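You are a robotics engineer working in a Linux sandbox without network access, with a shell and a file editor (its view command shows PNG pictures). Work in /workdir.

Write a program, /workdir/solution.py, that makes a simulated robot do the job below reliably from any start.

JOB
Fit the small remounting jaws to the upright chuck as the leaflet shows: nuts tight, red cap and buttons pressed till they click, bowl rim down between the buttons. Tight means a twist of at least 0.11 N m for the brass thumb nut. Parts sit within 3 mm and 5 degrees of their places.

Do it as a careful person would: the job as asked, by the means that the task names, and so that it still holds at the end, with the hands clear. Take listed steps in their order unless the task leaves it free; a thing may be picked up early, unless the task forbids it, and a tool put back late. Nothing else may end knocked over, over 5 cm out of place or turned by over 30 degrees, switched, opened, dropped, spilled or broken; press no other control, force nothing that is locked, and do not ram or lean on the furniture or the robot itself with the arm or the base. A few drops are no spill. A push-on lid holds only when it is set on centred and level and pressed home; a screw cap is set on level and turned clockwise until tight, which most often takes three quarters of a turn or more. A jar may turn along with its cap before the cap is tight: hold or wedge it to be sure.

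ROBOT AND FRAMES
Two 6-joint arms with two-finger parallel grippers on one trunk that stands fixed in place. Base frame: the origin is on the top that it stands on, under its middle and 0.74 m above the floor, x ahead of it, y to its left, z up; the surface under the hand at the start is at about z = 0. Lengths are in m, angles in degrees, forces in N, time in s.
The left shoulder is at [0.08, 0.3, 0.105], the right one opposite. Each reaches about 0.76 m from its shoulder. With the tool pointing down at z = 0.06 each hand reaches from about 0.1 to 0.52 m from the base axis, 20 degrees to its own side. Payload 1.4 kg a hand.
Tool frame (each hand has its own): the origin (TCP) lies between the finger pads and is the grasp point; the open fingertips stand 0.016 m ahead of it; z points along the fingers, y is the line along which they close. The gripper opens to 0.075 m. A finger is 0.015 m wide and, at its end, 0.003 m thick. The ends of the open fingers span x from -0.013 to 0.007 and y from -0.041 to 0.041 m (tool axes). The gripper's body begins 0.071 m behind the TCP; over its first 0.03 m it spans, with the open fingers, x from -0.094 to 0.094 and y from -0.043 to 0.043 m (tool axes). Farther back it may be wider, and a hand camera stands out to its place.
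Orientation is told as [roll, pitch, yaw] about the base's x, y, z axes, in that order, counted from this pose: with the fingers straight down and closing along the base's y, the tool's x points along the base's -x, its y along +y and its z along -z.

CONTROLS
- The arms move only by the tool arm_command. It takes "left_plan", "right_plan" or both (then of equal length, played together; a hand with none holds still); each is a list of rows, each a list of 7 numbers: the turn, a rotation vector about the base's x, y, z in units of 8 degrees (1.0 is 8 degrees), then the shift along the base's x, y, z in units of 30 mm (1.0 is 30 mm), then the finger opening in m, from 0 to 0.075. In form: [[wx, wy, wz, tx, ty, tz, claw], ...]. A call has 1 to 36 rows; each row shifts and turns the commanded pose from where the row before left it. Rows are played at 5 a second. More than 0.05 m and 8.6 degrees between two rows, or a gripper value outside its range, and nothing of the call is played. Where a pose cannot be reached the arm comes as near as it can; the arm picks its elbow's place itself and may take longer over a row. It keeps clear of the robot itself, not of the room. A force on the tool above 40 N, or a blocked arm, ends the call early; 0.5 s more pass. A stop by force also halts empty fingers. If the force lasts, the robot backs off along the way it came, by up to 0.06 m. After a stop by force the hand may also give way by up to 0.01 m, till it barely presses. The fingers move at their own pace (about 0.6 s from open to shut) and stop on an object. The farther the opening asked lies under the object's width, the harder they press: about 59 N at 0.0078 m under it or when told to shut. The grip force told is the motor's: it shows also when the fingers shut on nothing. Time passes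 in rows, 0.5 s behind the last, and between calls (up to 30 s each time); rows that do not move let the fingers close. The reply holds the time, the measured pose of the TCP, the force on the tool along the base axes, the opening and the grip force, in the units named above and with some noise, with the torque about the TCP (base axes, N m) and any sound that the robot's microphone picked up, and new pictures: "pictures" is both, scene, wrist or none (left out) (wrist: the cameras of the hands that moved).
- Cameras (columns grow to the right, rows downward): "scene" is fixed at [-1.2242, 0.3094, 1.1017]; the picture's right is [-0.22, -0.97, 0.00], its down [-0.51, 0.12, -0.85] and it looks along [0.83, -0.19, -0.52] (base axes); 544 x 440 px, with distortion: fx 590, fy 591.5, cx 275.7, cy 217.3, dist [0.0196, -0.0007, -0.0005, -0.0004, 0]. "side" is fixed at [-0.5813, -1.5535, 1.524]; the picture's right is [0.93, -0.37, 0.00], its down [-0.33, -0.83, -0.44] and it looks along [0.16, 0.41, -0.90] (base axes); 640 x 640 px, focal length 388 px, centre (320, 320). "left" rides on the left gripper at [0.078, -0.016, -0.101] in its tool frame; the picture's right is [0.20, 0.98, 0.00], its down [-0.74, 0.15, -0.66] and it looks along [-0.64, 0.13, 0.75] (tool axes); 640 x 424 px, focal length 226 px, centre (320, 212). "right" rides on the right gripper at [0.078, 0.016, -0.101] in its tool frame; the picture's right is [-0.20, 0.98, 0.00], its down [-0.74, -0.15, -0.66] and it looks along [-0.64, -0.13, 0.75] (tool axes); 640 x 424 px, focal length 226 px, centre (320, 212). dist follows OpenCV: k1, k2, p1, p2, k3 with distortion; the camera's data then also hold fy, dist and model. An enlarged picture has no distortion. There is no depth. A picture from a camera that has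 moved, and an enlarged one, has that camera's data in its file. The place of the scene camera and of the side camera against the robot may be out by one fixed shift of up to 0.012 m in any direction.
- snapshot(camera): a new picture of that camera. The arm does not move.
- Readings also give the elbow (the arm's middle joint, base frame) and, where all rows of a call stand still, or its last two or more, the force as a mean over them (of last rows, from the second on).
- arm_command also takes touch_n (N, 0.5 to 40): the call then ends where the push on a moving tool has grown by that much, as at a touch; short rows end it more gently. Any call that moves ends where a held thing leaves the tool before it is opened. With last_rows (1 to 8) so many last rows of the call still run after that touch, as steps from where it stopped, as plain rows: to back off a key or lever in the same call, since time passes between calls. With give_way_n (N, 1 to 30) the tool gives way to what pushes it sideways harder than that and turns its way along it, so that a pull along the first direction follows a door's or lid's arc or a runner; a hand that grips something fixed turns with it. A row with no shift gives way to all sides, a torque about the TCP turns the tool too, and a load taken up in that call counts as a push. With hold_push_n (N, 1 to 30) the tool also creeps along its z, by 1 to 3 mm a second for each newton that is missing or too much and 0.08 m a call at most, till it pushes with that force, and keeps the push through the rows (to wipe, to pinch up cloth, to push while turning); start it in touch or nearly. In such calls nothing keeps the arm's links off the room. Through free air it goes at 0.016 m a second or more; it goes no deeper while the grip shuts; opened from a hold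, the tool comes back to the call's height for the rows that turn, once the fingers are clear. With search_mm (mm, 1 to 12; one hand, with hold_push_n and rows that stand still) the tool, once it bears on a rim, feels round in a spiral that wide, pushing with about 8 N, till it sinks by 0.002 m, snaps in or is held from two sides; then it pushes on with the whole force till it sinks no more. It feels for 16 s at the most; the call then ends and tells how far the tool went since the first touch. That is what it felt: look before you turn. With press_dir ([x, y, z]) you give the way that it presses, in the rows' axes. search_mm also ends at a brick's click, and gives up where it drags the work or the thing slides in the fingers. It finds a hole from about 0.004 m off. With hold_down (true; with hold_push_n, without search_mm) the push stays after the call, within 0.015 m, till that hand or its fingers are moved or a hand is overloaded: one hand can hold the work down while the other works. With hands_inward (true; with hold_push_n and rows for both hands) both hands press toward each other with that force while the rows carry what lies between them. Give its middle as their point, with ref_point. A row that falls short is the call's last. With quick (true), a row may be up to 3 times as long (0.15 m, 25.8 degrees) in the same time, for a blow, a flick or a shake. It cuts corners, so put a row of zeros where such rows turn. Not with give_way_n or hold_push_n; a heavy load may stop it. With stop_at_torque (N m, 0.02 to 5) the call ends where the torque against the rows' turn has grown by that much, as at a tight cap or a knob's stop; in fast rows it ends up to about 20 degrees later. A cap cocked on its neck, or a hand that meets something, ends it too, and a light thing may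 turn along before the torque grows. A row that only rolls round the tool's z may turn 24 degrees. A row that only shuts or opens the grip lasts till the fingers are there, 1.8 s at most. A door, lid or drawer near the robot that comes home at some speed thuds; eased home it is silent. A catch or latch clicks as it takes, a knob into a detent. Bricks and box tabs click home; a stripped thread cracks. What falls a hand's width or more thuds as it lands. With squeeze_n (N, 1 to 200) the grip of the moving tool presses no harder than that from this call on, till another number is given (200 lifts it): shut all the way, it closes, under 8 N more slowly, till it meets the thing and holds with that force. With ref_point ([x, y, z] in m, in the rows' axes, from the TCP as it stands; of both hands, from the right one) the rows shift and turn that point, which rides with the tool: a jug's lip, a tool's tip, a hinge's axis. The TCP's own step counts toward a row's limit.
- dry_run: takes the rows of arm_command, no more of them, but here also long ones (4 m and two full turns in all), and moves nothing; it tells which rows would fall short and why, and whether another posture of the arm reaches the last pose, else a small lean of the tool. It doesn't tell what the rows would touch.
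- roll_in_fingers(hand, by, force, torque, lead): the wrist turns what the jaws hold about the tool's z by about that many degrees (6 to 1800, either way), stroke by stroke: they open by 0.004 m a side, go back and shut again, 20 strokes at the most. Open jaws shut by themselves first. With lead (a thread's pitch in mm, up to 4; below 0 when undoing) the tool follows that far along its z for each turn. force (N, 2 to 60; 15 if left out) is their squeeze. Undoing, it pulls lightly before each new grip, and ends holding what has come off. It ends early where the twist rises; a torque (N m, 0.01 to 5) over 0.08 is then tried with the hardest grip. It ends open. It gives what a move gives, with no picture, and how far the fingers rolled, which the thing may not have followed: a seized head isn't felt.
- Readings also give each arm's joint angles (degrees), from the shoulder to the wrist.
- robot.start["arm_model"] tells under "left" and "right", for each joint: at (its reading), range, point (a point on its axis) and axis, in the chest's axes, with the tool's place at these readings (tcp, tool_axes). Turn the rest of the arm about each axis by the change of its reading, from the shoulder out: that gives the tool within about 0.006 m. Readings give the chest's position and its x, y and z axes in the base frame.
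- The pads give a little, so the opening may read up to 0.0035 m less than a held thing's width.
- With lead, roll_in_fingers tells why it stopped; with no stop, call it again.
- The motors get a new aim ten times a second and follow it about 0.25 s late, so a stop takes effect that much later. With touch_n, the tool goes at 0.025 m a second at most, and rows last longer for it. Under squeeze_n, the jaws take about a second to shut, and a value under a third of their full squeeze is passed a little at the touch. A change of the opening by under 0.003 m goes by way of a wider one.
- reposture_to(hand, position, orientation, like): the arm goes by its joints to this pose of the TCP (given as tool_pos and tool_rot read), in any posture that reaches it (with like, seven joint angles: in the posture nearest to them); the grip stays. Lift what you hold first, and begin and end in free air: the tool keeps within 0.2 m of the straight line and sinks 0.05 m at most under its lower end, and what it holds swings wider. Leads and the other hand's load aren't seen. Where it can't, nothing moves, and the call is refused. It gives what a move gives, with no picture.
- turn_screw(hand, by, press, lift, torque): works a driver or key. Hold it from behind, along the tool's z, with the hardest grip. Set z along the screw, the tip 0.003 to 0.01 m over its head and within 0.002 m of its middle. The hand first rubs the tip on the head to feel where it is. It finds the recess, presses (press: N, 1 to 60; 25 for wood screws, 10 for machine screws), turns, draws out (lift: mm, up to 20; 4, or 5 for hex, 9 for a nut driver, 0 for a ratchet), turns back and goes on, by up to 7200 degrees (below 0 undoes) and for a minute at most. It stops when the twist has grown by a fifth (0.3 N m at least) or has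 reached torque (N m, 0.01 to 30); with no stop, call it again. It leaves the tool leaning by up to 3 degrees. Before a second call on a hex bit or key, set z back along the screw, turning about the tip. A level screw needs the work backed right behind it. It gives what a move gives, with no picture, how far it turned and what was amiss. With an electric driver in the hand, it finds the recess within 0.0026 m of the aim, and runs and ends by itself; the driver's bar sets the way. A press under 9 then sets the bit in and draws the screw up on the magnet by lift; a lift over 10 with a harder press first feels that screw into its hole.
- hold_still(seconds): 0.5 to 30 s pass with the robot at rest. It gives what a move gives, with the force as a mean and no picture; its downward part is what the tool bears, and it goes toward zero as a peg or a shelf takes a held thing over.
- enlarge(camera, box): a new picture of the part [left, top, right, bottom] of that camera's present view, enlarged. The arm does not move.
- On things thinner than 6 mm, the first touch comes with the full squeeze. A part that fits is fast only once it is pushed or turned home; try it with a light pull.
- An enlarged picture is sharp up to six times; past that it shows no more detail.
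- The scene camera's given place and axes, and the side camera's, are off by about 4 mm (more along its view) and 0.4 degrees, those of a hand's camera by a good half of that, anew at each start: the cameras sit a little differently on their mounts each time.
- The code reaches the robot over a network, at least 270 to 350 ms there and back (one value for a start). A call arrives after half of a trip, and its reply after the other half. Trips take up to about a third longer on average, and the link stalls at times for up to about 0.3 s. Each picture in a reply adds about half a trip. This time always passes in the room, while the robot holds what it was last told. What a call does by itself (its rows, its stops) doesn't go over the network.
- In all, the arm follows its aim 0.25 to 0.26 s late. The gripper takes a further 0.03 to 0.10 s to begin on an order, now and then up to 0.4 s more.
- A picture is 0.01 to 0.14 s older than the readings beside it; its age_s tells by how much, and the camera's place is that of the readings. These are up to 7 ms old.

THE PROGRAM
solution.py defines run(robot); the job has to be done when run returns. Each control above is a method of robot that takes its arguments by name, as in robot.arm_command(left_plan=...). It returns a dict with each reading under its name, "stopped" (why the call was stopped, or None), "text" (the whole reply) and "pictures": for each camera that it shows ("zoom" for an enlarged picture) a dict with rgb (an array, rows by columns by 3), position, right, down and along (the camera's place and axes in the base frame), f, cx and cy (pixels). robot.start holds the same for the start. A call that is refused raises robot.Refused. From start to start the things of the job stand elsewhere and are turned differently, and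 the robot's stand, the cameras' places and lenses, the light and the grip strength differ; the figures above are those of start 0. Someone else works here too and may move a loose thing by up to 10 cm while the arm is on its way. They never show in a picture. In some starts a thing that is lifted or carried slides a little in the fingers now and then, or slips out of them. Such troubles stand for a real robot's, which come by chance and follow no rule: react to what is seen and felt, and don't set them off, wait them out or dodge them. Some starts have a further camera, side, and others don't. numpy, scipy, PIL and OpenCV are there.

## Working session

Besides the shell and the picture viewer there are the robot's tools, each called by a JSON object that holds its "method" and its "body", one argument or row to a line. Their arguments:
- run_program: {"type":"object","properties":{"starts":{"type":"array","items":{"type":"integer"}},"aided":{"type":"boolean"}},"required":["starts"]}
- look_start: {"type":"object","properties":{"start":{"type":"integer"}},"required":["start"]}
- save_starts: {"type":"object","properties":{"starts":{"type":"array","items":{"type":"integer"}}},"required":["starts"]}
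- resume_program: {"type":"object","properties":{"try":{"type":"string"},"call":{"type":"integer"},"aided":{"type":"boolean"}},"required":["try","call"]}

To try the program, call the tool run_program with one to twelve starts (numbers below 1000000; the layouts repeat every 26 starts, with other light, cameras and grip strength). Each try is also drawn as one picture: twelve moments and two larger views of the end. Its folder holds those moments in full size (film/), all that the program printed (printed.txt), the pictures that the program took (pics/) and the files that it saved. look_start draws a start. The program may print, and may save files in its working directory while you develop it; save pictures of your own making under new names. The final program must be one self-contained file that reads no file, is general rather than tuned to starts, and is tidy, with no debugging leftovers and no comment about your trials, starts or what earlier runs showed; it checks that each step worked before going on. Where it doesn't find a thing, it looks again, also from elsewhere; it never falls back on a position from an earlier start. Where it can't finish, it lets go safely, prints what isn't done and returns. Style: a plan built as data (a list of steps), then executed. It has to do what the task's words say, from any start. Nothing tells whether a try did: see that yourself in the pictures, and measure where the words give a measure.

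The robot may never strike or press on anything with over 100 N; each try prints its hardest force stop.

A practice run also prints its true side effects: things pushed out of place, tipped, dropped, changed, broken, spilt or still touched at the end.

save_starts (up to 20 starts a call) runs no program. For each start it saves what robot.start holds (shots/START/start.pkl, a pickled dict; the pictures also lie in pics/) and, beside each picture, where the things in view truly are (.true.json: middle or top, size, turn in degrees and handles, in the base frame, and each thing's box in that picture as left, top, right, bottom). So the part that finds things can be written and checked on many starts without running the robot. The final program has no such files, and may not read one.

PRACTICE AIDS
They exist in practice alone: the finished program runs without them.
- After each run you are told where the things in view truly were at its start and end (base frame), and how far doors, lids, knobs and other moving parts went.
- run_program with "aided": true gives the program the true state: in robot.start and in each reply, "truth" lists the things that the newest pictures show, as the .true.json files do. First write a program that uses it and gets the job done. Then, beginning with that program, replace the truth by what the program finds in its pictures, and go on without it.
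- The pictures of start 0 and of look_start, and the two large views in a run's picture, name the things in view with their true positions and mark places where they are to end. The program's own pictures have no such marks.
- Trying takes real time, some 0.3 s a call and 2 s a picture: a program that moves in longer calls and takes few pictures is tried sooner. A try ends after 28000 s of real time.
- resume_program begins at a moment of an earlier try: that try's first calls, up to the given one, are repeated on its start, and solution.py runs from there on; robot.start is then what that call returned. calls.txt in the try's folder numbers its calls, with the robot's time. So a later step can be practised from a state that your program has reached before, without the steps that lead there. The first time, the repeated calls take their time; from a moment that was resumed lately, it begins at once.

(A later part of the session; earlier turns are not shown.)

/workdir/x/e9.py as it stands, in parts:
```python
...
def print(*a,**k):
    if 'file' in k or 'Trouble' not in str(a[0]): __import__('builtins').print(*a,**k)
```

{"method": "run_program", "body": {
  "starts": [143,124,125,126,127,128,129,130,131,132,133,169]
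}}

```text
start 143: the program ran to its end; ended at 1427 s after 701 calls; force stops 0; side effects: none; picture: runs/044_start143/film.png
truly, at the start (base frame, m): small plywood quarter middle [0.146, -0.188, 0.006], turned 4.0 degrees; small plywood quarter middle [0.299, -0.244, 0.006], turned -96.0 degrees; small plywood quarter middle [0.401, -0.26, 0.006], turned -90.0 degrees; small plywood quarter middle [0.368, 0.193, 0.006], turned -87.0 degrees; rough ash bowl middle [0.504, 0.3, 0.032], turned -96.0 degrees; red dust cap middle [0.238, 0.105, 0.023], turned -85.0 degrees; brass thumb nut middle [0.162, 0.279, 0.025], turned -64.0 degrees; black jaw button middle [0.224, 0.272, 0.021], turned -85.0 degrees; black jaw button middle [0.266, 0.276, 0.021], turned -85.0 degrees; brass thumb nut middle [0.186, 0.227, 0.025], turned -85.0 degrees; black jaw button middle [0.227, 0.23, 0.021], turned -85.0 degrees; black jaw button middle [0.269, 0.234, 0.021], turned -85.0 degrees; brass thumb nut middle [0.176, 0.184, 0.025], turned 116.0 degrees; black jaw button middle [0.231, 0.189, 0.021], turned -85.0 degrees; black jaw button middle [0.273, 0.192, 0.021], turned -85.0 degrees; brass thumb nut middle [0.192, 0.143, 0.025], turned -85.0 degrees
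truly, at the end (base frame, m): small plywood quarter middle [0.248, -0.002, 0.078], turned 0.0 degrees; small plywood quarter middle [0.248, -0.118, 0.078], turned -180.0 degrees; small plywood quarter middle [0.19, -0.06, 0.078], turned 90.0 degrees; small plywood quarter middle [0.306, -0.06, 0.078], turned -90.0 degrees; rough ash bowl middle [0.248, -0.06, 0.116], turned -157.0 degrees; red dust cap middle [0.248, -0.06, 0.069], turned -101.0 degrees; brass thumb nut middle [0.248, -0.014, 0.091], turned -116.0 degrees; black jaw button middle [0.217, 0.014, 0.087], turned -94.0 degrees; black jaw button middle [0.174, -0.03, 0.087], turned -137.0 degrees; brass thumb nut middle [0.202, -0.06, 0.091], turned -140.0 degrees; black jaw button middle [0.279, 0.014, 0.087], turned -124.0 degrees; black jaw button middle [0.322, -0.03, 0.088], turned -124.0 degrees; brass thumb nut middle [0.294, -0.06, 0.091], turned 107.0 degrees; black jaw button middle [0.174, -0.091, 0.087], turned -124.0 degrees; black jaw button middle [0.218, -0.134, 0.087], turned -125.0 degrees; brass thumb nut middle [0.248, -0.106, 0.091], turned -94.0 degrees
Trouble: the left hand can't get there
All steps are done.

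start 124: the program ran to its end; ended at 1444 s after 738 calls; force stops 0; side effects: none; picture: runs/044_start124/film.png
truly, at the start (base frame, m): small plywood quarter middle [0.165, -0.216, 0.006], turned 2.0 degrees; small plywood quarter middle [0.148, -0.405, 0.006], turned -10.0 degrees; small plywood quarter middle [0.355, -0.388, 0.006], turned 119.0 degrees; small plywood quarter middle [0.396, 0.132, 0.006], turned -91.0 degrees; rough ash bowl middle [0.572, 0.218, 0.032], turned -102.0 degrees; leaflet middle [0.643, -0.16, 0.133], turned -90.0 degrees; button board middle [0.239, 0.034, 0.009], turned -106.0 degrees; padauk wedge middle [0.363, -0.615, 0.012], turned -90.0 degrees; maple wedge middle [0.293, -0.615, 0.012], turned -90.0 degrees; walnut floor disc middle [0.503, -0.65, 0.012], turned -90.0 degrees; maple wedge middle [0.363, -0.7, 0.012], turned -90.0 degrees; walnut wedge middle [0.293, -0.7, 0.012], turned -90.0 degrees
truly, at the end (base frame, m): small plywood quarter middle [0.29, -0.16, 0.078], turned 90.0 degrees; small plywood quarter middle [0.406, -0.16, 0.078], turned -90.0 degrees; small plywood quarter middle [0.348, -0.218, 0.078], turned 180.0 degrees; small plywood quarter middle [0.348, -0.102, 0.078], turned 0.0 degrees; rough ash bowl middle [0.348, -0.158, 0.116], turned -147.0 degrees; black jaw button middle [0.422, -0.13, 0.087], turned -145.0 degrees; black jaw button middle [0.379, -0.086, 0.087], turned -129.0 degrees; black jaw button middle [0.317, -0.234, 0.087], turned -159.0 degrees; black jaw button middle [0.274, -0.191, 0.087], turned -144.0 degrees
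Trouble: a quarter has turned in the fingers
All steps are done.

start 125: the program ran to its end; ended at 1425 s after 749 calls; force stops 0; side effects: none; picture: runs/044_start125/film.png
truly, at the start (base frame, m): small plywood quarter middle [0.058, -0.167, 0.006], turned -168.0 degrees; small plywood quarter middle [0.312, -0.298, 0.006], turned -66.0 degrees; small plywood quarter middle [0.434, -0.295, 0.006], turned -96.0 degrees; small plywood quarter middle [0.426, 0.068, 0.006], turned -93.0 degrees; rough ash bowl middle [0.47, 0.304, 0.032], turned -55.0 degrees; red dust cap middle [0.257, 0.024, 0.023], turned -83.0 degrees; brass thumb nut middle [0.195, 0.186, 0.025], turned -83.0 degrees; black jaw button middle [0.237, 0.191, 0.021], turned -83.0 degrees; black jaw button middle [0.279, 0.196, 0.021], turned -83.0 degrees; brass thumb nut middle [0.2, 0.144, 0.025], turned -83.0 degrees; black jaw button middle [0.242, 0.149, 0.021], turned -83.0 degrees; black jaw button middle [0.284, 0.154, 0.021], turned -83.0 degrees; brass thumb nut middle [0.205, 0.103, 0.025], turned -83.0 degrees; black jaw button middle [0.247, 0.108, 0.021], turned -83.0 degrees; black jaw button middle [0.289, 0.113, 0.021], turned -83.0 degrees; brass thumb nut middle [0.21, 0.061, 0.025], turned -83.0 degrees
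truly, at the end (base frame, m): small plywood quarter middle [0.356, -0.11, 0.078], turned -90.0 degrees; small plywood quarter middle [0.298, -0.052, 0.078], turned 1.0 degrees; small plywood quarter middle [0.24, -0.11, 0.078], turned 90.0 degrees; small plywood quarter middle [0.298, -0.168, 0.078], turned -180.0 degrees; rough ash bowl middle [0.298, -0.11, 0.116], turned -84.0 degrees; black jaw button middle [0.328, -0.036, 0.087], turned -83.0 degrees; black jaw button middle [0.224, -0.079, 0.087], turned -120.0 degrees; black jaw button middle [0.372, -0.079, 0.087], turned -90.0 degrees; black jaw button middle [0.267, -0.037, 0.087], turned -120.0 degrees; black jaw button middle [0.268, -0.184, 0.087], turned -91.0 degrees; black jaw button middle [0.329, -0.184, 0.087], turned -106.0 degrees; black jaw button middle [0.224, -0.141, 0.087], turned -76.0 degrees
Trouble: a quarter is not where it was
Trouble: the right hand doesn't get to its place
Trouble: a button has turned in the fingers
All steps are done.

start 126: the program ran to its end; ended at 1455 s after 746 calls; force stops 0; side effects: none; picture: runs/044_start126/film.png
truly, at the start (base frame, m): small plywood quarter middle [0.301, -0.333, 0.006], turned -71.0 degrees; small plywood quarter middle [0.463, 0.034, 0.006], turned -88.0 degrees; small plywood quarter middle [0.455, -0.302, 0.006], turned -68.0 degrees; small plywood quarter middle [0.204, -0.095, 0.006], turned -91.0 degrees; rough ash bowl middle [0.575, 0.294, 0.032], turned 44.0 degrees; red dust cap middle [0.252, 0.122, 0.023], turned -122.0 degrees; brass thumb nut middle [0.305, 0.287, 0.025], turned -122.0 degrees; black jaw button middle [0.341, 0.264, 0.021], turned -122.0 degrees; black jaw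 button middle [0.376, 0.242, 0.021], turned -122.0 degrees; black jaw button middle [0.318, 0.229, 0.021], turned -122.0 degrees; black jaw button middle [0.354, 0.206, 0.021], turned -122.0 degrees; black jaw button middle [0.332, 0.171, 0.021], turned -122.0 degrees; button board middle [0.296, 0.193, 0.009], turned -122.0 degrees; padauk wedge middle [0.363, -0.515, 0.012], turned -90.0 degrees; maple wedge middle [0.293, -0.515, 0.012], turned -90.0 degrees; walnut floor disc middle [0.503, -0.55, 0.012], turned -90.0 degrees
truly, at the end (base frame, m): small plywood quarter middle [0.29, -0.06, 0.078], turned 90.0 degrees; small plywood quarter middle [0.348, -0.002, 0.078], turned 0.0 degrees; small plywood quarter middle [0.406, -0.06, 0.078], turned -89.0 degrees; small plywood quarter middle [0.348, -0.118, 0.078], turned -179.0 degrees; rough ash bowl middle [0.348, -0.059, 0.116], turned 0.0 degrees; red dust cap middle [0.348, -0.06, 0.069], turned -136.0 degrees; black jaw button middle [0.421, -0.029, 0.087], turned -143.0 degrees; black jaw button middle [0.318, -0.134, 0.087], turned -173.0 degrees; black jaw button middle [0.378, 0.014, 0.087], turned -143.0 degrees; black jaw button middle [0.274, -0.091, 0.087], turned -173.0 degrees; black jaw button middle [0.379, -0.133, 0.087], turned -159.0 degrees; black jaw button middle [0.422, -0.09, 0.087], turned -143.0 degrees
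All steps are done.

start 127: the program ran to its end; ended at 1350 s after 726 calls; force stops 0; side effects: none; picture: runs/044_start127/film.png
truly, at the start (base frame, m): small plywood quarter middle [0.183, -0.215, 0.006], turned -128.0 degrees; small plywood quarter middle [0.391, -0.198, 0.006], turned -74.0 degrees; small plywood quarter middle [0.147, -0.007, 0.006], turned 132.0 degrees; small plywood quarter middle [0.479, 0.174, 0.006], turned -95.0 degrees; rough ash bowl middle [0.523, 0.446, 0.032], turned -98.0 degrees; red dust cap middle [0.275, 0.201, 0.023], turned -99.0 degrees; black jaw button middle [0.302, 0.367, 0.021], turned -99.0 degrees; black jaw button middle [0.344, 0.36, 0.021], turned -99.0 degrees; black jaw button middle [0.295, 0.326, 0.021], turned -99.0 degrees; black jaw button middle [0.337, 0.319, 0.021], turned -99.0 degrees; brass thumb nut middle [0.247, 0.291, 0.025], turned -99.0 degrees; black jaw button middle [0.289, 0.284, 0.021], turned -99.0 degrees; black jaw button middle [0.33, 0.277, 0.021], turned -99.0 degrees; brass thumb nut middle [0.24, 0.25, 0.025], turned -99.0 degrees; black jaw button middle [0.282, 0.243, 0.021], turned -99.0 degrees; black jaw button middle [0.323, 0.236, 0.021], turned -99.0 degrees
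truly, at the end (base frame, m): small plywood quarter middle [0.406, 0.04, 0.078], turned -89.0 degrees; small plywood quarter middle [0.348, -0.018, 0.078], turned -179.0 degrees; small plywood quarter middle [0.29, 0.04, 0.078], turned 90.0 degrees; small plywood quarter middle [0.348, 0.098, 0.078], turned 0.0 degrees; rough ash bowl middle [0.347, 0.041, 0.116], turned -98.0 degrees; red dust cap middle [0.348, 0.04, 0.069], turned -114.0 degrees; black jaw button middle [0.379, -0.033, 0.087], turned -166.0 degrees; black jaw button middle [0.422, 0.01, 0.087], turned -151.0 degrees; black jaw button middle [0.274, 0.009, 0.087], turned -152.0 degrees; black jaw button middle [0.421, 0.071, 0.087], turned -136.0 degrees; brass thumb nut middle [0.302, 0.04, 0.091], turned -135.0 degrees; black jaw button middle [0.317, 0.114, 0.087], turned -136.0 degrees; black jaw button middle [0.274, 0.071, 0.087], turned -152.0 degrees; brass thumb nut middle [0.394, 0.04, 0.091], turned -124.0 degrees; black jaw button middle [0.378, 0.114, 0.087], turned -122.0 degrees; black jaw button middle [0.318, -0.034, 0.087], turned -136.0 degrees
Trouble: a quarter is not where it was
Trouble: the left hand can't get there
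Trouble: the left hand can't get there
Trouble: the left hand can't get there
All steps are done.

start 128: the program ran to its end; ended at 1403 s after 713 calls; force stops 0; side effects: none; picture: runs/044_start128/film.png
truly, at the start (base frame, m): small plywood quarter middle [0.323, -0.331, 0.006], turned 119.0 degrees; small plywood quarter middle [0.469, -0.233, 0.006], turned -90.0 degrees; small plywood quarter middle [0.472, 0.007, 0.006], turned -98.0 degrees; rough ash bowl middle [0.593, 0.212, 0.032], turned -83.0 degrees; black jaw button middle [0.366, 0.096, 0.021], turned -64.0 degrees; button board middle [0.31, 0.115, 0.009], turned -64.0 degrees; leaflet middle [0.643, -0.16, 0.133], turned -90.0 degrees; padauk wedge middle [0.363, -0.615, 0.012], turned -90.0 degrees; maple wedge middle [0.293, -0.615, 0.012], turned -90.0 degrees; walnut floor disc middle [0.503, -0.65, 0.012], turned -90.0 degrees; maple wedge middle [0.363, -0.7, 0.012], turned -90.0 degrees; walnut wedge middle [0.293, -0.7, 0.012], turned -90.0 degrees
truly, at the end (base frame, m): small plywood quarter middle [0.348, -0.102, 0.078], turned 1.0 degrees; small plywood quarter middle [0.348, -0.218, 0.078], turned 180.0 degrees; small plywood quarter middle [0.29, -0.16, 0.078], turned 90.0 degrees; small plywood quarter middle [0.406, -0.16, 0.078], turned -90.0 degrees; rough ash bowl middle [0.348, -0.161, 0.116], turned -143.0 degrees; black jaw button middle [0.378, -0.086, 0.087], turned -101.0 degrees; black jaw button middle [0.274, -0.191, 0.087], turned -102.0 degrees; black jaw button middle [0.317, -0.234, 0.087], turned -102.0 degrees; black jaw button middle [0.422, -0.13, 0.087], turned -87.0 degrees
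All steps are done.

start 129: the program ran to its end; ended at 1418 s after 716 calls; force stops 0; side effects: none; picture: runs/044_start129/film.png
truly, at the start (base frame, m): small plywood quarter middle [0.487, -0.06, 0.006], turned -96.0 degrees; small plywood quarter middle [0.292, -0.267, 0.006], turned -85.0 degrees; small plywood quarter middle [0.43, -0.424, 0.006], turned 50.0 degrees; small plywood quarter middle [0.488, 0.101, 0.006], turned -93.0 degrees; rough ash bowl middle [0.584, 0.283, 0.032], turned -37.0 degrees; red dust cap middle [0.287, 0.068, 0.023], turned -112.0 degrees; brass thumb nut middle [0.312, 0.24, 0.025], turned -112.0 degrees; black jaw button middle [0.35, 0.224, 0.021], turned -112.0 degrees; black jaw button middle [0.389, 0.208, 0.021], turned -112.0 degrees; brass thumb nut middle [0.296, 0.201, 0.025], turned -112.0 degrees; black jaw button middle [0.335, 0.185, 0.021], turned -112.0 degrees; black jaw button middle [0.373, 0.169, 0.021], turned -112.0 degrees; brass thumb nut middle [0.28, 0.162, 0.025], turned -112.0 degrees; black jaw button middle [0.319, 0.146, 0.021], turned -112.0 degrees; black jaw button middle [0.358, 0.13, 0.021], turned -112.0 degrees; brass thumb nut middle [0.264, 0.123, 0.025], turned -112.0 degrees
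truly, at the end (base frame, m): small plywood quarter middle [0.348, -0.168, 0.078], turned 180.0 degrees; small plywood quarter middle [0.406, -0.11, 0.078], turned -89.0 degrees; small plywood quarter middle [0.29, -0.11, 0.078], turned 90.0 degrees; small plywood quarter middle [0.348, -0.052, 0.078], turned 0.0 degrees; rough ash bowl middle [0.347, -0.11, 0.116], turned -96.0 degrees; red dust cap middle [0.348, -0.11, 0.069], turned -140.0 degrees; brass thumb nut middle [0.348, -0.064, 0.091], turned -132.0 degrees; black jaw button middle [0.318, -0.036, 0.087], turned -148.0 degrees; black jaw button middle [0.275, -0.141, 0.087], turned -163.0 degrees; brass thumb nut middle [0.302, -0.11, 0.091], turned -132.0 degrees; black jaw button middle [0.274, -0.08, 0.087], turned -165.0 degrees; black jaw button middle [0.379, -0.036, 0.087], turned -150.0 degrees; brass thumb nut middle [0.394, -0.11, 0.091], turned -118.0 degrees; black jaw button middle [0.422, -0.14, 0.087], turned -149.0 degrees; black jaw button middle [0.421, -0.079, 0.087], turned -133.0 degrees; brass thumb nut middle [0.348, -0.156, 0.091], turned -134.0 degrees
Trouble: a nut doesn't hold in its place
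All steps are done.

start 130: the program ran to its end; ended at 1434 s after 724 calls; force stops 0; side effects: none; picture: runs/044_start130/film.png
truly, at the start (base frame, m): small plywood quarter middle [0.195, -0.218, 0.006], turned 64.0 degrees; small plywood quarter middle [0.458, -0.229, 0.006], turned -166.0 degrees; small plywood quarter middle [0.37, -0.392, 0.006], turned -125.0 degrees; small plywood quarter middle [0.467, -0.008, 0.006], turned -83.0 degrees; rough ash bowl middle [0.49, 0.256, 0.032], turned -92.0 degrees; red dust cap middle [0.314, 0.051, 0.023], turned -84.0 degrees; brass thumb nut middle [0.254, 0.213, 0.025], turned -84.0 degrees; black jaw button middle [0.296, 0.218, 0.021], turned -84.0 degrees; black jaw button middle [0.338, 0.222, 0.021], turned -84.0 degrees; brass thumb nut middle [0.259, 0.171, 0.025], turned -84.0 degrees; black jaw button middle [0.3, 0.176, 0.021], turned -84.0 degrees; black jaw button middle [0.342, 0.18, 0.021], turned -84.0 degrees; brass thumb nut middle [0.263, 0.13, 0.025], turned -84.0 degrees; black jaw button middle [0.305, 0.134, 0.021], turned -84.0 degrees; black jaw button middle [0.347, 0.139, 0.021], turned -84.0 degrees; brass thumb nut middle [0.268, 0.088, 0.025], turned -84.0 degrees
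truly, at the end (base frame, m): small plywood quarter middle [0.29, -0.16, 0.078], turned 90.0 degrees; small plywood quarter middle [0.406, -0.16, 0.078], turned -89.0 degrees; small plywood quarter middle [0.348, -0.218, 0.078], turned 180.0 degrees; small plywood quarter middle [0.348, -0.102, 0.078], turned 0.0 degrees; rough ash bowl middle [0.348, -0.16, 0.116], turned -136.0 degrees; red dust cap middle [0.348, -0.16, 0.069], turned -112.0 degrees; brass thumb nut middle [0.394, -0.16, 0.091], turned -101.0 degrees; black jaw button middle [0.378, -0.086, 0.087], turned -119.0 degrees; black jaw button middle [0.317, -0.086, 0.087], turned -134.0 degrees; brass thumb nut middle [0.348, -0.114, 0.091], turned -106.0 degrees; black jaw button middle [0.422, -0.19, 0.087], turned -119.0 degrees; black jaw button middle [0.274, -0.129, 0.087], turned -120.0 degrees; brass thumb nut middle [0.302, -0.16, 0.091], turned -87.0 degrees; black jaw button middle [0.317, -0.234, 0.087], turned -120.0 degrees; black jaw button middle [0.274, -0.19, 0.087], turned -120.0 degrees; brass thumb nut middle [0.348, -0.206, 0.091], turned -99.0 degrees
All steps are done.

start 131: the program ran to its end; ended at 1341 s after 702 calls; force stops 0; side effects: none; picture: runs/044_start131/film.png
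truly, at the start (base frame, m): small plywood quarter middle [0.166, -0.14, 0.006], turned 163.0 degrees; small plywood quarter middle [0.272, -0.35, 0.006], turned -108.0 degrees; small plywood quarter middle [0.413, -0.425, 0.006], turned 75.0 degrees; small plywood quarter middle [0.49, 0.021, 0.006], turned -90.0 degrees; rough ash bowl middle [0.557, 0.211, 0.032], turned -79.0 degrees; red dust cap middle [0.359, -0.023, 0.023], turned -80.0 degrees; brass thumb nut middle [0.288, 0.135, 0.025], turned -80.0 degrees; black jaw button middle [0.329, 0.142, 0.021], turned -80.0 degrees; black jaw button middle [0.371, 0.15, 0.021], turned -80.0 degrees; brass thumb nut middle [0.295, 0.094, 0.025], turned -80.0 degrees; black jaw button middle [0.337, 0.101, 0.021], turned -80.0 degrees; black jaw button middle [0.378, 0.108, 0.021], turned -80.0 degrees; brass thumb nut middle [0.303, 0.052, 0.025], turned -80.0 degrees; black jaw button middle [0.344, 0.06, 0.021], turned -80.0 degrees; black jaw button middle [0.385, 0.067, 0.021], turned -80.0 degrees; brass thumb nut middle [0.304, -0.007, 0.025], turned 6.0 degrees
truly, at the end (base frame, m): small plywood quarter middle [0.29, -0.16, 0.078], turned 90.0 degrees; small plywood quarter middle [0.406, -0.16, 0.078], turned -90.0 degrees; small plywood quarter middle [0.348, -0.102, 0.078], turned 0.0 degrees; small plywood quarter middle [0.348, -0.218, 0.078], turned 180.0 degrees; rough ash bowl middle [0.349, -0.159, 0.116], turned -124.0 degrees; black jaw button middle [0.317, -0.086, 0.087], turned -104.0 degrees; black jaw button middle [0.274, -0.129, 0.087], turned -116.0 degrees; black jaw button middle [0.274, -0.19, 0.087], turned -134.0 degrees; black jaw button middle [0.422, -0.13, 0.087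], turned -134.0 degrees; black jaw button middle [0.317, -0.234, 0.087], turned -135.0 degrees; black jaw button middle [0.378, -0.086, 0.087], turned -120.0 degrees
Trouble: the right hand doesn't get to its place
All steps are done.

start 132: the program ran to its end; ended at 1365 s after 675 calls; force stops 0; side effects: none; picture: runs/044_start132/film.png
truly, at the start (base frame, m): small plywood quarter middle [0.206, -0.359, 0.006], turned -135.0 degrees; small plywood quarter middle [0.36, -0.408, 0.006], turned -87.0 degrees; small plywood quarter middle [0.451, -0.36, 0.006], turned -90.0 degrees; small plywood quarter middle [0.432, -0.072, 0.006], turned -78.0 degrees; rough ash bowl middle [0.469, 0.211, 0.032], turned -54.0 degrees; leaflet middle [0.597, -0.13, 0.133], turned -89.0 degrees; button board middle [0.231, 0.051, 0.009], turned -67.0 degrees; padauk wedge middle [0.313, -0.615, 0.012], turned -90.0 degrees; maple wedge middle [0.243, -0.615, 0.012], turned -90.0 degrees; walnut floor disc middle [0.453, -0.65, 0.012], turned -90.0 degrees; maple wedge middle [0.313, -0.7, 0.012], turned -90.0 degrees; walnut wedge middle [0.243, -0.7, 0.012], turned -90.0 degrees
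truly, at the end (base frame, m): small plywood quarter middle [0.298, -0.218, 0.078], turned -180.0 degrees; small plywood quarter middle [0.24, -0.16, 0.078], turned 90.0 degrees; small plywood quarter middle [0.298, -0.102, 0.078], turned 0.0 degrees; small plywood quarter middle [0.356, -0.16, 0.078], turned -90.0 degrees; rough ash bowl middle [0.298, -0.16, 0.116], turned -98.0 degrees; black jaw button middle [0.372, -0.13, 0.087], turned -119.0 degrees; black jaw button middle [0.328, -0.086, 0.087], turned -90.0 degrees; black jaw button middle [0.224, -0.19, 0.087], turned -89.0 degrees; black jaw button middle [0.268, -0.234, 0.087], turned -104.0 degrees
All steps are done.

start 133: the program ran to its end; ended at 1386 s after 719 calls; force stops 0; side effects: none; picture: runs/044_start133/film.png
truly, at the start (base frame, m): small plywood quarter middle [0.213, -0.364, 0.006], turned 2.0 degrees; small plywood quarter middle [0.17, -0.036, 0.006], turned 151.0 degrees; small plywood quarter middle [0.394, -0.261, 0.006], turned -69.0 degrees; small plywood quarter middle [0.439, 0.074, 0.006], turned -90.0 degrees; rough ash bowl middle [0.551, 0.264, 0.032], turned -109.0 degrees; red dust cap middle [0.317, 0.084, 0.023], turned -81.0 degrees; brass thumb nut middle [0.233, 0.244, 0.025], turned -127.0 degrees; black jaw button middle [0.291, 0.25, 0.021], turned -81.0 degrees; black jaw button middle [0.333, 0.256, 0.021], turned -81.0 degrees; brass thumb nut middle [0.256, 0.202, 0.025], turned -81.0 degrees; black jaw button middle [0.298, 0.208, 0.021], turned -81.0 degrees; black jaw button middle [0.339, 0.215, 0.021], turned -81.0 degrees; brass thumb nut middle [0.262, 0.161, 0.025], turned -81.0 degrees; black jaw button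 middle [0.304, 0.167, 0.021], turned -81.0 degrees; black jaw button middle [0.345, 0.173, 0.021], turned -81.0 degrees; brass thumb nut middle [0.269, 0.119, 0.025], turned -81.0 degrees
truly, at the end (base frame, m): small plywood quarter middle [0.24, -0.11, 0.078], turned 90.0 degrees; small plywood quarter middle [0.298, -0.168, 0.078], turned 180.0 degrees; small plywood quarter middle [0.356, -0.11, 0.078], turned -90.0 degrees; small plywood quarter middle [0.298, -0.052, 0.078], turned 0.0 degrees; rough ash bowl middle [0.299, -0.112, 0.116], turned -170.0 degrees; black jaw button middle [0.372, -0.079, 0.087], turned -120.0 degrees; black jaw button middle [0.224, -0.08, 0.087], turned -136.0 degrees; black jaw button middle [0.267, -0.036, 0.087], turned -120.0 degrees; black jaw button middle [0.329, -0.036, 0.087], turned -120.0 degrees; black jaw button middle [0.328, -0.184, 0.087], turned -120.0 degrees; black jaw button middle [0.224, -0.141, 0.087], turned -120.0 degrees; black jaw button middle [0.267, -0.184, 0.087], turned -120.0 degrees
Trouble: the right hand stopped: stopped in row 13 (right hand): the held thing left the tool; the commanded pose is now the measured one
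All steps are done.

start 169: the program ran to its end; ended at 1389 s after 672 calls; force stops 0; side effects: none; picture: runs/044_start169/film.png
truly, at the start (base frame, m): small plywood quarter middle [0.299, -0.244, 0.006], turned -96.0 degrees; small plywood quarter middle [0.401, -0.26, 0.006], turned -90.0 degrees; small plywood quarter middle [0.368, 0.193, 0.006], turned -87.0 degrees; rough ash bowl middle [0.504, 0.3, 0.032], turned -96.0 degrees; red dust cap middle [0.238, 0.105, 0.023], turned -85.0 degrees; button board middle [0.231, 0.189, 0.009], turned -85.0 degrees; leaflet middle [0.543, -0.06, 0.133], turned -90.0 degrees; walnut floor disc middle [0.403, -0.55, 0.012], turned -90.0 degrees; padauk wedge middle [0.263, -0.515, 0.012], turned -90.0 degrees; maple wedge middle [0.193, -0.515, 0.012], turned -90.0 degrees; maple wedge middle [0.263, -0.6, 0.012], turned -90.0 degrees; walnut wedge middle [0.193, -0.6, 0.012], turned -90.0 degrees
truly, at the end (base frame, m): small plywood quarter middle [0.306, -0.06, 0.078], turned -90.0 degrees; small plywood quarter middle [0.248, -0.118, 0.078], turned 180.0 degrees; small plywood quarter middle [0.19, -0.06, 0.078], turned 90.0 degrees; small plywood quarter middle [0.248, -0.002, 0.078], turned 0.0 degrees; rough ash bowl middle [0.248, -0.059, 0.116], turned -158.0 degrees; red dust cap middle [0.248, -0.06, 0.069], turned -102.0 degrees; black jaw button middle [0.217, -0.134, 0.087], turned -168.0 degrees; black jaw button middle [0.174, -0.091, 0.087], turned -133.0 degrees; black jaw button middle [0.322, -0.029, 0.087], turned -124.0 degrees; black jaw button middle [0.322, -0.09, 0.087], turned -110.0 degrees; black jaw button middle [0.279, 0.014, 0.087], turned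 -109.0 degrees
Trouble: the left hand can't get there
Trouble: the left hand can't get there
Trouble: a nut is not where it was
Trouble: the left hand stopped: out of reach
Trouble: the left hand stopped: out of reach
Trouble: the left hand stopped: out of reach
All steps are done.
```

```bash
cd /workdir; cat > clicks.py <<'E'
import sys,glob,re,collections
C=collections.Counter()
for fn in sorted(f for a in sys.argv[1:] for f in glob.glob(f'runs/{a}_*/log.txt')):
    shape=None;P=[]
    for l in open(fn):
        if ' PICK ' in l: shape=l.split()[4]
        if ' PUT ' in l: P=[];at=l.strip()
        if ' press ' in l: P.append(l.split()[3])
        if 'put ->' in l and shape in('cap','button'):
            k=(shape,l.split()[-1],P[-1]);C[k]+=1
            if k[1]=='False' or int(P[-1])>14: print(fn[5:-8],at,P)
print(sorted(C.items()))
E
python3 clicks.py 044 042 037; grep -E "PUT|put ->|confirm button" runs/044_start143/log.txt | tail -27 | cut -c1-120
```

```text
037_start110 76.5 #19 PUT right [343. -57.  65.] ['3', '9', '14', '20']
042_start119 1059.3 #531 PUT right [ 381. -236.   85.] ['3', '7', '9', '14', '20']
042_start119 1136.8 #576 PUT right [ 426. -192.   85.] ['3', '9', '14', '20']
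042_start121 1233.9 #636 PUT left [332. -88.  85.] ['3', '3', '3', '9', '14', '20']
044_start128 1188.8 #588 PUT right [ 425. -193.   84.] ['3', '9', '14', '20', '27']
[(('button', 'True', '14'), 1), (('button', 'True', '20'), 3), (('button', 'True', '27'), 1), (('button', 'True', '3'), 234), (('button', 'True', '7'), 7), (('button', 'True', '9'), 26), (('cap', 'True', '14'), 21), (('cap', 'True', '20'), 1), (('cap', 'True', '3'), 10), (('cap', 'True', '9'), 4)]
 500.4 #246   put -> False
1077.5 #501 PUT right [ 277. -140.   85.]
1099.9 #515   put -> True
1099.9 #516   confirm button True [ 30.5 -74.1  12.7] lean 0.1
1120.9 #524 PUT left [321. -98.  85.]
1141.5 #536   put -> True
1141.5 #537   confirm button True [ 73.9 -31.6  12.2] lean 0.1
1156.4 #544 PUT left [173. -95.  84.]
1179.3 #558   put -> True
1179.3 #559   confirm button True [-74.  -30.5  12.4] lean 0.9
1194.0 #566 PUT left [ 216. -139.   85.]
1215.0 #578   put -> True
1215.0 #579   confirm button True [-31.3 -73.6  12.8] lean 0.1
1230.3 #586 PUT left [279.   8.  85.]
1248.1 #596   put -> True
1248.1 #597   confirm button True [31.2 74.2 12.4] lean 0.2
1262.2 #604 PUT left [322. -37.  85.]
1282.6 #615   put -> True
1282.6 #616   confirm button True [74.3 30.  13.5] lean 0.3
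1297.5 #623 PUT left [218.   9.  84.]
1315.8 #633   put -> True
1315.8 #634   confirm button True [-30.4  74.2  12.5] lean 0.5
1330.2 #641 PUT left [174. -34.  84.]
1353.5 #655   put -> True
1353.5 #656   confirm button True [-73.7  31.1  12.4] lean 0.4
1374.6 #667 PUT left [247. -66.  84.]
1420.9 #699   put -> False
```

```bash
cd /workdir && awk '/#604 PUT/{p=1} p; /#616 .*confirm/{exit}' runs/044_start143/log.txt | cut -c1-190; echo; awk '/#667 PUT/{p=1} p' runs/044_start143/log.txt | grep -v "hold\|look\|steer" | cut -c1-170; echo; awk '/#588 PUT/{p=1} p; p&&/confirm/{exit}' runs/044_start128/log.txt | grep -v "hold\|look\|steer"| cut -c1-190; grep -h "heard" runs/04[24]_*/log.txt | sed 's/.*<<//' | sed 's/[0-9.]\+/N/g' | sort | uniq -c | sort -rn | head -20 | cut -c1-200
```

```text
1262.2 #604 PUT left [322. -37.  85.]
1268.8 #607   hold True q0.83 n20 [-0.   -0.    0.44  0.02 -0.05  0.  ] op 0.0165
1268.8 #607   look l chuck True q0.71 n802 [-0.03 -0.1   0.01 -0.53 -1.14 -1.04]
1268.8 #607   measure quarter True q0.80 n105 [-0.03 -0.03  0.03 -0.14  0.12  0.03]
1268.8 #607   aim tip [ 1.48  2.87 28.85] lean 0.4
1271.5 #609   hold True q0.75 n18 [-0.    0.    0.11  0.04 -0.1  -0.01] op 0.0165
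1271.5 #609   look l chuck True q0.74 n816 [-0.08  0.01 -0.13 -1.13 -0.94 -0.08]
1271.5 #609   measure quarter True q0.83 n99 [-0.01 -0.03  0.15  0.02  0.2   0.02]
1271.5 #609   aim tip [ 0.06 -0.18 15.6 ] lean 0.2
1275.9 #611   press 3 F [2.42, -2.18, 5.41] off [ 0.24  0.37  0.5  -0.22 -0.13]
1277.8 #612    << ['heard: snap']
1277.8 #612   press 9 F [0.79, -0.78, 9.3] off [ 0.2   0.28  0.69  0.6  -0.7 ]
1279.2 #613    << ['heard: pop']
1282.6 #615   put -> True
1282.6 #616   look l chuck True q0.72 n838 [ 0.08  0.02  0.16  1.18  0.58 -0.15]
1282.6 #616   measure button True q0.98 n43 [ 0.31  0.06 -0.24  0.2  -0.16  1.38]
1282.6 #616   confirm button True [74.3 30.  13.5] lean 0.3

1374.6 #667 PUT left [247. -66.  84.]
1382.2 #670   aim tip [-0.69  2.62 30.02] lean 1.1
1384.8 #672   aim tip [ 0.47 -0.11 18.96] lean 0.4
1386.9 #674   aim tip [-1.52  2.51 18.59] lean 0.8
1389.1 #676   aim tip [ 0.35 -1.15 19.04] lean 0.1
1391.2 #678   aim tip [-0.59  0.81 18.87] lean 0.5
1393.4 #680   aim tip [ 0.81 -1.99 19.76] lean 0.0
1398.4 #682   press 3 F [0.15, -1.36, 6.1] off [ 0.14  0.17 -2.39  3.5   7.08]
1400.3 #683   press 7 F [-0.38, -0.56, 8.07] off [ 0.09  0.08 -2.15  3.33  6.49]
1403.3 #686   aim tip [ 4.27 -6.53 20.99] lean 6.4
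1405.5 #688   aim tip [ 0.18  1.07 19.9 ] lean 4.9
1407.6 #690   aim tip [ 0.18  0.99 20.17] lean 4.9
1409.7 #692   aim tip [ 0.23  0.8  20.27] lean 5.0
1411.8 #694   aim tip [ 0.25  0.65 20.37] lean 5.0
1416.2 #696   press 3 F [-1.12, 2.24, -1.3] off [ 0.04 -0.52  1.6   0.51  0.35]
1420.9 #699   put -> False
1420.9 #700   measure bowl True q0.77 n102 [-0.09 -0.19  0.95  0.27  0.05  0.16]
1420.9 #700   confirm bowl True [ 0.4 -0.  12.2] lean 0.2
1426.9 #701 END real 1569 s, pictures 288

1188.8 #588 PUT right [ 425. -193.   84.]
1195.6 #591   measure quarter True q0.91 n140 [ 0.    0.01 -0.11 -0.05 -0.08  0.04]
1195.6 #591   aim tip [-1.95 -0.22 26.31] lean 0.7
1198.2 #593   measure quarter True q0.86 n130 [-0.02  0.01 -0.03 -0.02 -0.06  0.05]
1198.2 #593   aim tip [ 0.38 -0.15 16.53] lean 0.4
1202.7 #595   press 3 F [2.24, 1.17, 3.93] off [-0.58  0.34  0.64 -0.19 -0.11]
1204.8 #596   press 9 F [-0.22, -0.09, 8.13] off [-0.33 -0.21  0.38  0.39 -0.75]
1206.7 #597   press 14 F [0.85, 0.7, 12.42] off [-0.29 -0.08  0.56 -0.14 -1.36]
1208.7 #598   press 20 F [-0.15, 0.41, 18.11] off [-0.29 -0.08 -0.15 -0.26 -2.37]
1210.8 #599    << ['heard: snap']
1210.8 #599   press 27 F [0.05, 0.13, 22.54] off [-0.96  0.92 -3.15 -1.12 -7.43]
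1212.8 #600    << ['heard: pop']
1216.4 #602   put -> True
1216.4 #603   measure button True q0.98 n43 [-0.04 -0.21 -0.03  0.47  0.26 -0.16]
1216.4 #603   confirm button True [ 74.1 -31.3  12. ] lean 0.3
    208  ['heard: snap']
      6  ['heard: pop']
```

View /workdir/runs/044_start143/m0616_put.jpg

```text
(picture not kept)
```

```bash
cd /workdir; for f in $(grep -l "pop'" runs/0[2-4]*/log.txt); do echo "== $f"; grep -v "hold \|look \|steer\|measure quarter" $f | grep -B5 -A4 "pop" | grep -v "PICK\|aim tip" | cut -c1-130; done | head -170
```

```text
== runs/026_start13/log.txt
1349.3 #691   press 3 F [1.29, -1.99, 5.62] off [-0.12  0.17 -0.48 -0.78 -0.3 ]
1350.9 #692   press 9 F [1.15, -1.35, 10.17] off [-0.22  0.09 -0.05 -0.77 -0.9 ]
1352.4 #693   press 14 F [0.87, -1.16, 13.66] off [-0.04  0.07  0.12 -0.66 -1.31]
1354.0 #694    << ['heard: snap']
1354.0 #694   press 20 F [0.74, -0.34, 18.35] off [-0.1   0.36  0.02 -0.62 -1.98]
1355.5 #695    << ['heard: pop']
1359.5 #697   put -> True
1359.5 #698   measure button True q1.00 n44 [-0.05 -0.15  0.14 -0.01 -0.06  0.05]
1359.5 #698   confirm button True [-30.4  73.9  12.4] lean 0.1
1359.5 #698 STEP bowl
== runs/028_start18/log.txt
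1079.3 #593   press 3 F [1.64, -1.48, 1.27] off [-0.    0.11  0.69 -0.3  -0.64]
1081.1 #594    << ['heard: snap']
1081.1 #594   press 9 F [-0.35, -0.15, 6.89] off [ 0.18  0.2  -0.34 -0.64 -1.86]
1082.5 #595    << ['heard: pop']
1085.4 #597   put -> True
1085.4 #598   measure button True q1.00 n44 [ 0.27  0.11  0.24  0.44  0.32 -0.33]
1085.4 #598   confirm button True [ 31.3 -73.9  11.8] lean 0.3
== runs/028_start24/log.txt
1262.5 #665   press 3 F [1.02, 0.19, 1.95] off [ 0.03 -0.39  0.94 -0.61  4.62]
1264.1 #666   press 7 F [1.5, 0.6, 4.94] off [-0.31  0.11  0.97 -0.14 -0.88]
1265.5 #667   press 9 F [1.38, 0.83, 8.83] off [-0.35  0.2   0.83 -0.21 -1.4 ]
1267.2 #668    << ['heard: snap']
1267.2 #668   press 14 F [0.38, 0.7, 12.08] off [-0.43  0.38  0.27 -0.6  -2.23]
1268.8 #669    << ['heard: pop']
1271.9 #671   put -> True
1271.9 #672   measure button True q1.00 n44 [-0.15  0.5  -0.25  0.39  0.3  -0.09]
1271.9 #672   confirm button True [ 74.3 -31.1  12.2] lean 0.8
== runs/028_start28/log.txt
1044.8 #525    << ['heard: snap']
1044.8 #525   press 3 F [1.7, 0.38, 2.42] off [ 0.22  0.18  0.44 -0.07 -0.22]
1047.4 #527    << ['heard: pop']
1049.1 #528   put -> True
1049.1 #529   measure button True q0.89 n39 [ 0.23  0.17  0.2  -0.29  0.15 -0.01]
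1049.1 #529   confirm button True [-30.4 -73.8  12.2] lean 0.4
== runs/028_start41/log.txt
1274.8 #667    << ['heard: snap']
1274.8 #667   press 3 F [2.0, -1.76, 4.14] off [ 0.54  0.06  0.64 -0.4  -1.07]
1275.9 #668    << ['heard: pop']
1279.1 #670   put -> True
1279.1 #671   measure button True q0.95 n42 [-0.24  0.22  0.05  0.06 -0.08  0.17]
1279.1 #671   confirm button True [30.3 74.1 12.3] lean 0.5
== runs/037_start108/log.txt
1364.0 #664    << ['heard: snap']
1364.0 #664   press 3 F [1.53, -4.78, 4.63] off [-0.87  0.11 -0.01 -0.28 -0.7 ]
1365.2 #665    << ['heard: pop']
1368.8 #667   put -> True
1368.8 #668   measure button True q1.00 n44 [-0.14 -0.01 -0.24 -0.22  0.07 -0.1 ]
1368.8 #668   confirm button True [-73.9  30.8  12.1] lean 0.5
== runs/042_start119/log.txt
1076.3 #541   press 7 F [-0.34, 0.46, 4.74] off [-0.02 -0.28  0.04  0.18 -0.5 ]
1077.7 #542   press 9 F [-0.97, 0.08, 5.99] off [-0.02 -0.28  0.14 -0.24 -0.7 ]
1079.4 #543   press 14 F [-0.11, 0.29, 11.24] off [-0.02 -0.18  0.12 -0.14 -1.12]
1081.2 #544    << ['heard: snap']
1081.2 #544   press 20 F [-0.17, 0.11, 17.68] off [-0.11 -0.08 -0.   -0.59 -1.82]
1082.6 #545    << ['heard: pop']
1085.9 #547   put -> True
1085.9 #548   measure button True q1.00 n44 [-0.16 -0.06  0.1   0.09  0.21 -0.05]
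1085.9 #548   confirm button True [ 30.8 -73.9  12.3] lean 0.1
--
1150.8 #583   press 3 F [2.12, 0.77, 3.91] off [-0.07  0.06  0.25  0.32 -0.01]
1152.8 #584   press 9 F [0.44, 0.81, 6.27] off [-0.2   0.1   0.25 -0.27 -0.81]
1154.7 #585   press 14 F [0.74, 0.51, 10.65] off [-0.25  0.18  0.13 -0.41 -1.42]
1156.7 #586    << ['heard: snap']
1156.7 #586   press 20 F [0.68, 0.4, 17.62] off [-0.43  0.3  -0.79 -0.89 -2.43]
1158.6 #587    << ['heard: pop']
1162.1 #589   put -> True
1162.1 #590   measure button True q1.00 n44 [ 0.08  0.   -0.16  0.22  0.23  0.1 ]
1162.1 #590   confirm button True [ 74.6 -30.4  12.1] lean 0.3
== runs/042_start121/log.txt
1071.1 #542   press 3 F [1.24, 0.17, 2.99] off [-0.4   0.03  0.17 -0.46  1.41]
1072.8 #543    << ['heard: snap']
1072.8 #543   press 9 F [2.29, 0.56, 10.49] off [-0.4   0.03  0.19 -0.76  0.01]
1073.8 #544    << ['heard: pop']
1077.3 #546   put -> True
1077.3 #547   measure button True q0.93 n40 [-0.3  -0.32 -0.03  0.07 -0.1   0.28]
1077.3 #547   confirm button True [-30.8 -74.   12.5] lean 0.3
--
1283.7 #675   press 3 F [1.95, -2.49, 4.49] off [ 0.93 -0.36 -0.11 -0.36 -0.46]
1285.7 #676   press 9 F [1.71, -1.87, 9.26] off [ 1.18 -0.82  0.15 -0.29 -1.27]
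1287.5 #677   press 14 F [-1.22, 2.51, 10.82] off [ 1.26 -0.26 -0.09 -0.25 -1.86]
1289.6 #678    << ['heard: snap']
1289.6 #678   press 20 F [1.29, -0.97, 18.69] off [ 1.41 -0.36 -0.07  0.4  -2.71]
1291.4 #679    << ['heard: pop']
1294.9 #681   put -> True
1294.9 #682   measure button True q0.98 n43 [-0.03  0.05  0.02 -0.3  -0.12 -0.01]
1294.9 #682   confirm button True [-30.7  73.8  12.3] lean 0.5
== runs/044_start128/log.txt
1204.8 #596   press 9 F [-0.22, -0.09, 8.13] off [-0.33 -0.21  0.38  0.39 -0.75]
1206.7 #597   press 14 F [0.85, 0.7, 12.42] off [-0.29 -0.08  0.56 -0.14 -1.36]
1208.7 #598   press 20 F [-0.15, 0.41, 18.11] off [-0.29 -0.08 -0.15 -0.26 -2.37]
1210.8 #599    << ['heard: snap']
1210.8 #599   press 27 F [0.05, 0.13, 22.54] off [-0.96  0.92 -3.15 -1.12 -7.43]
1212.8 #600    << ['heard: pop']
1216.4 #602   put -> True
1216.4 #603   measure button True q0.98 n43 [-0.04 -0.21 -0.03  0.47  0.26 -0.16]
1216.4 #603   confirm button True [ 74.1 -31.3  12. ] lean 0.3
== runs/044_start143/log.txt
1275.9 #611   press 3 F [2.42, -2.18, 5.41] off [ 0.24  0.37  0.5  -0.22 -0.13]
1277.8 #612    << ['heard: snap']
1277.8 #612   press 9 F [0.79, -0.78, 9.3] off [ 0.2   0.28  0.69  0.6  -0.7 ]
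1279.2 #613    << ['heard: pop']
1282.6 #615   put -> True
1282.6 #616   measure button True q0.98 n43 [ 0.31  0.06 -0.24  0.2  -0.16  1.38]
1282.6 #616   confirm button True [74.3 30.  13.5] lean 0.3
```

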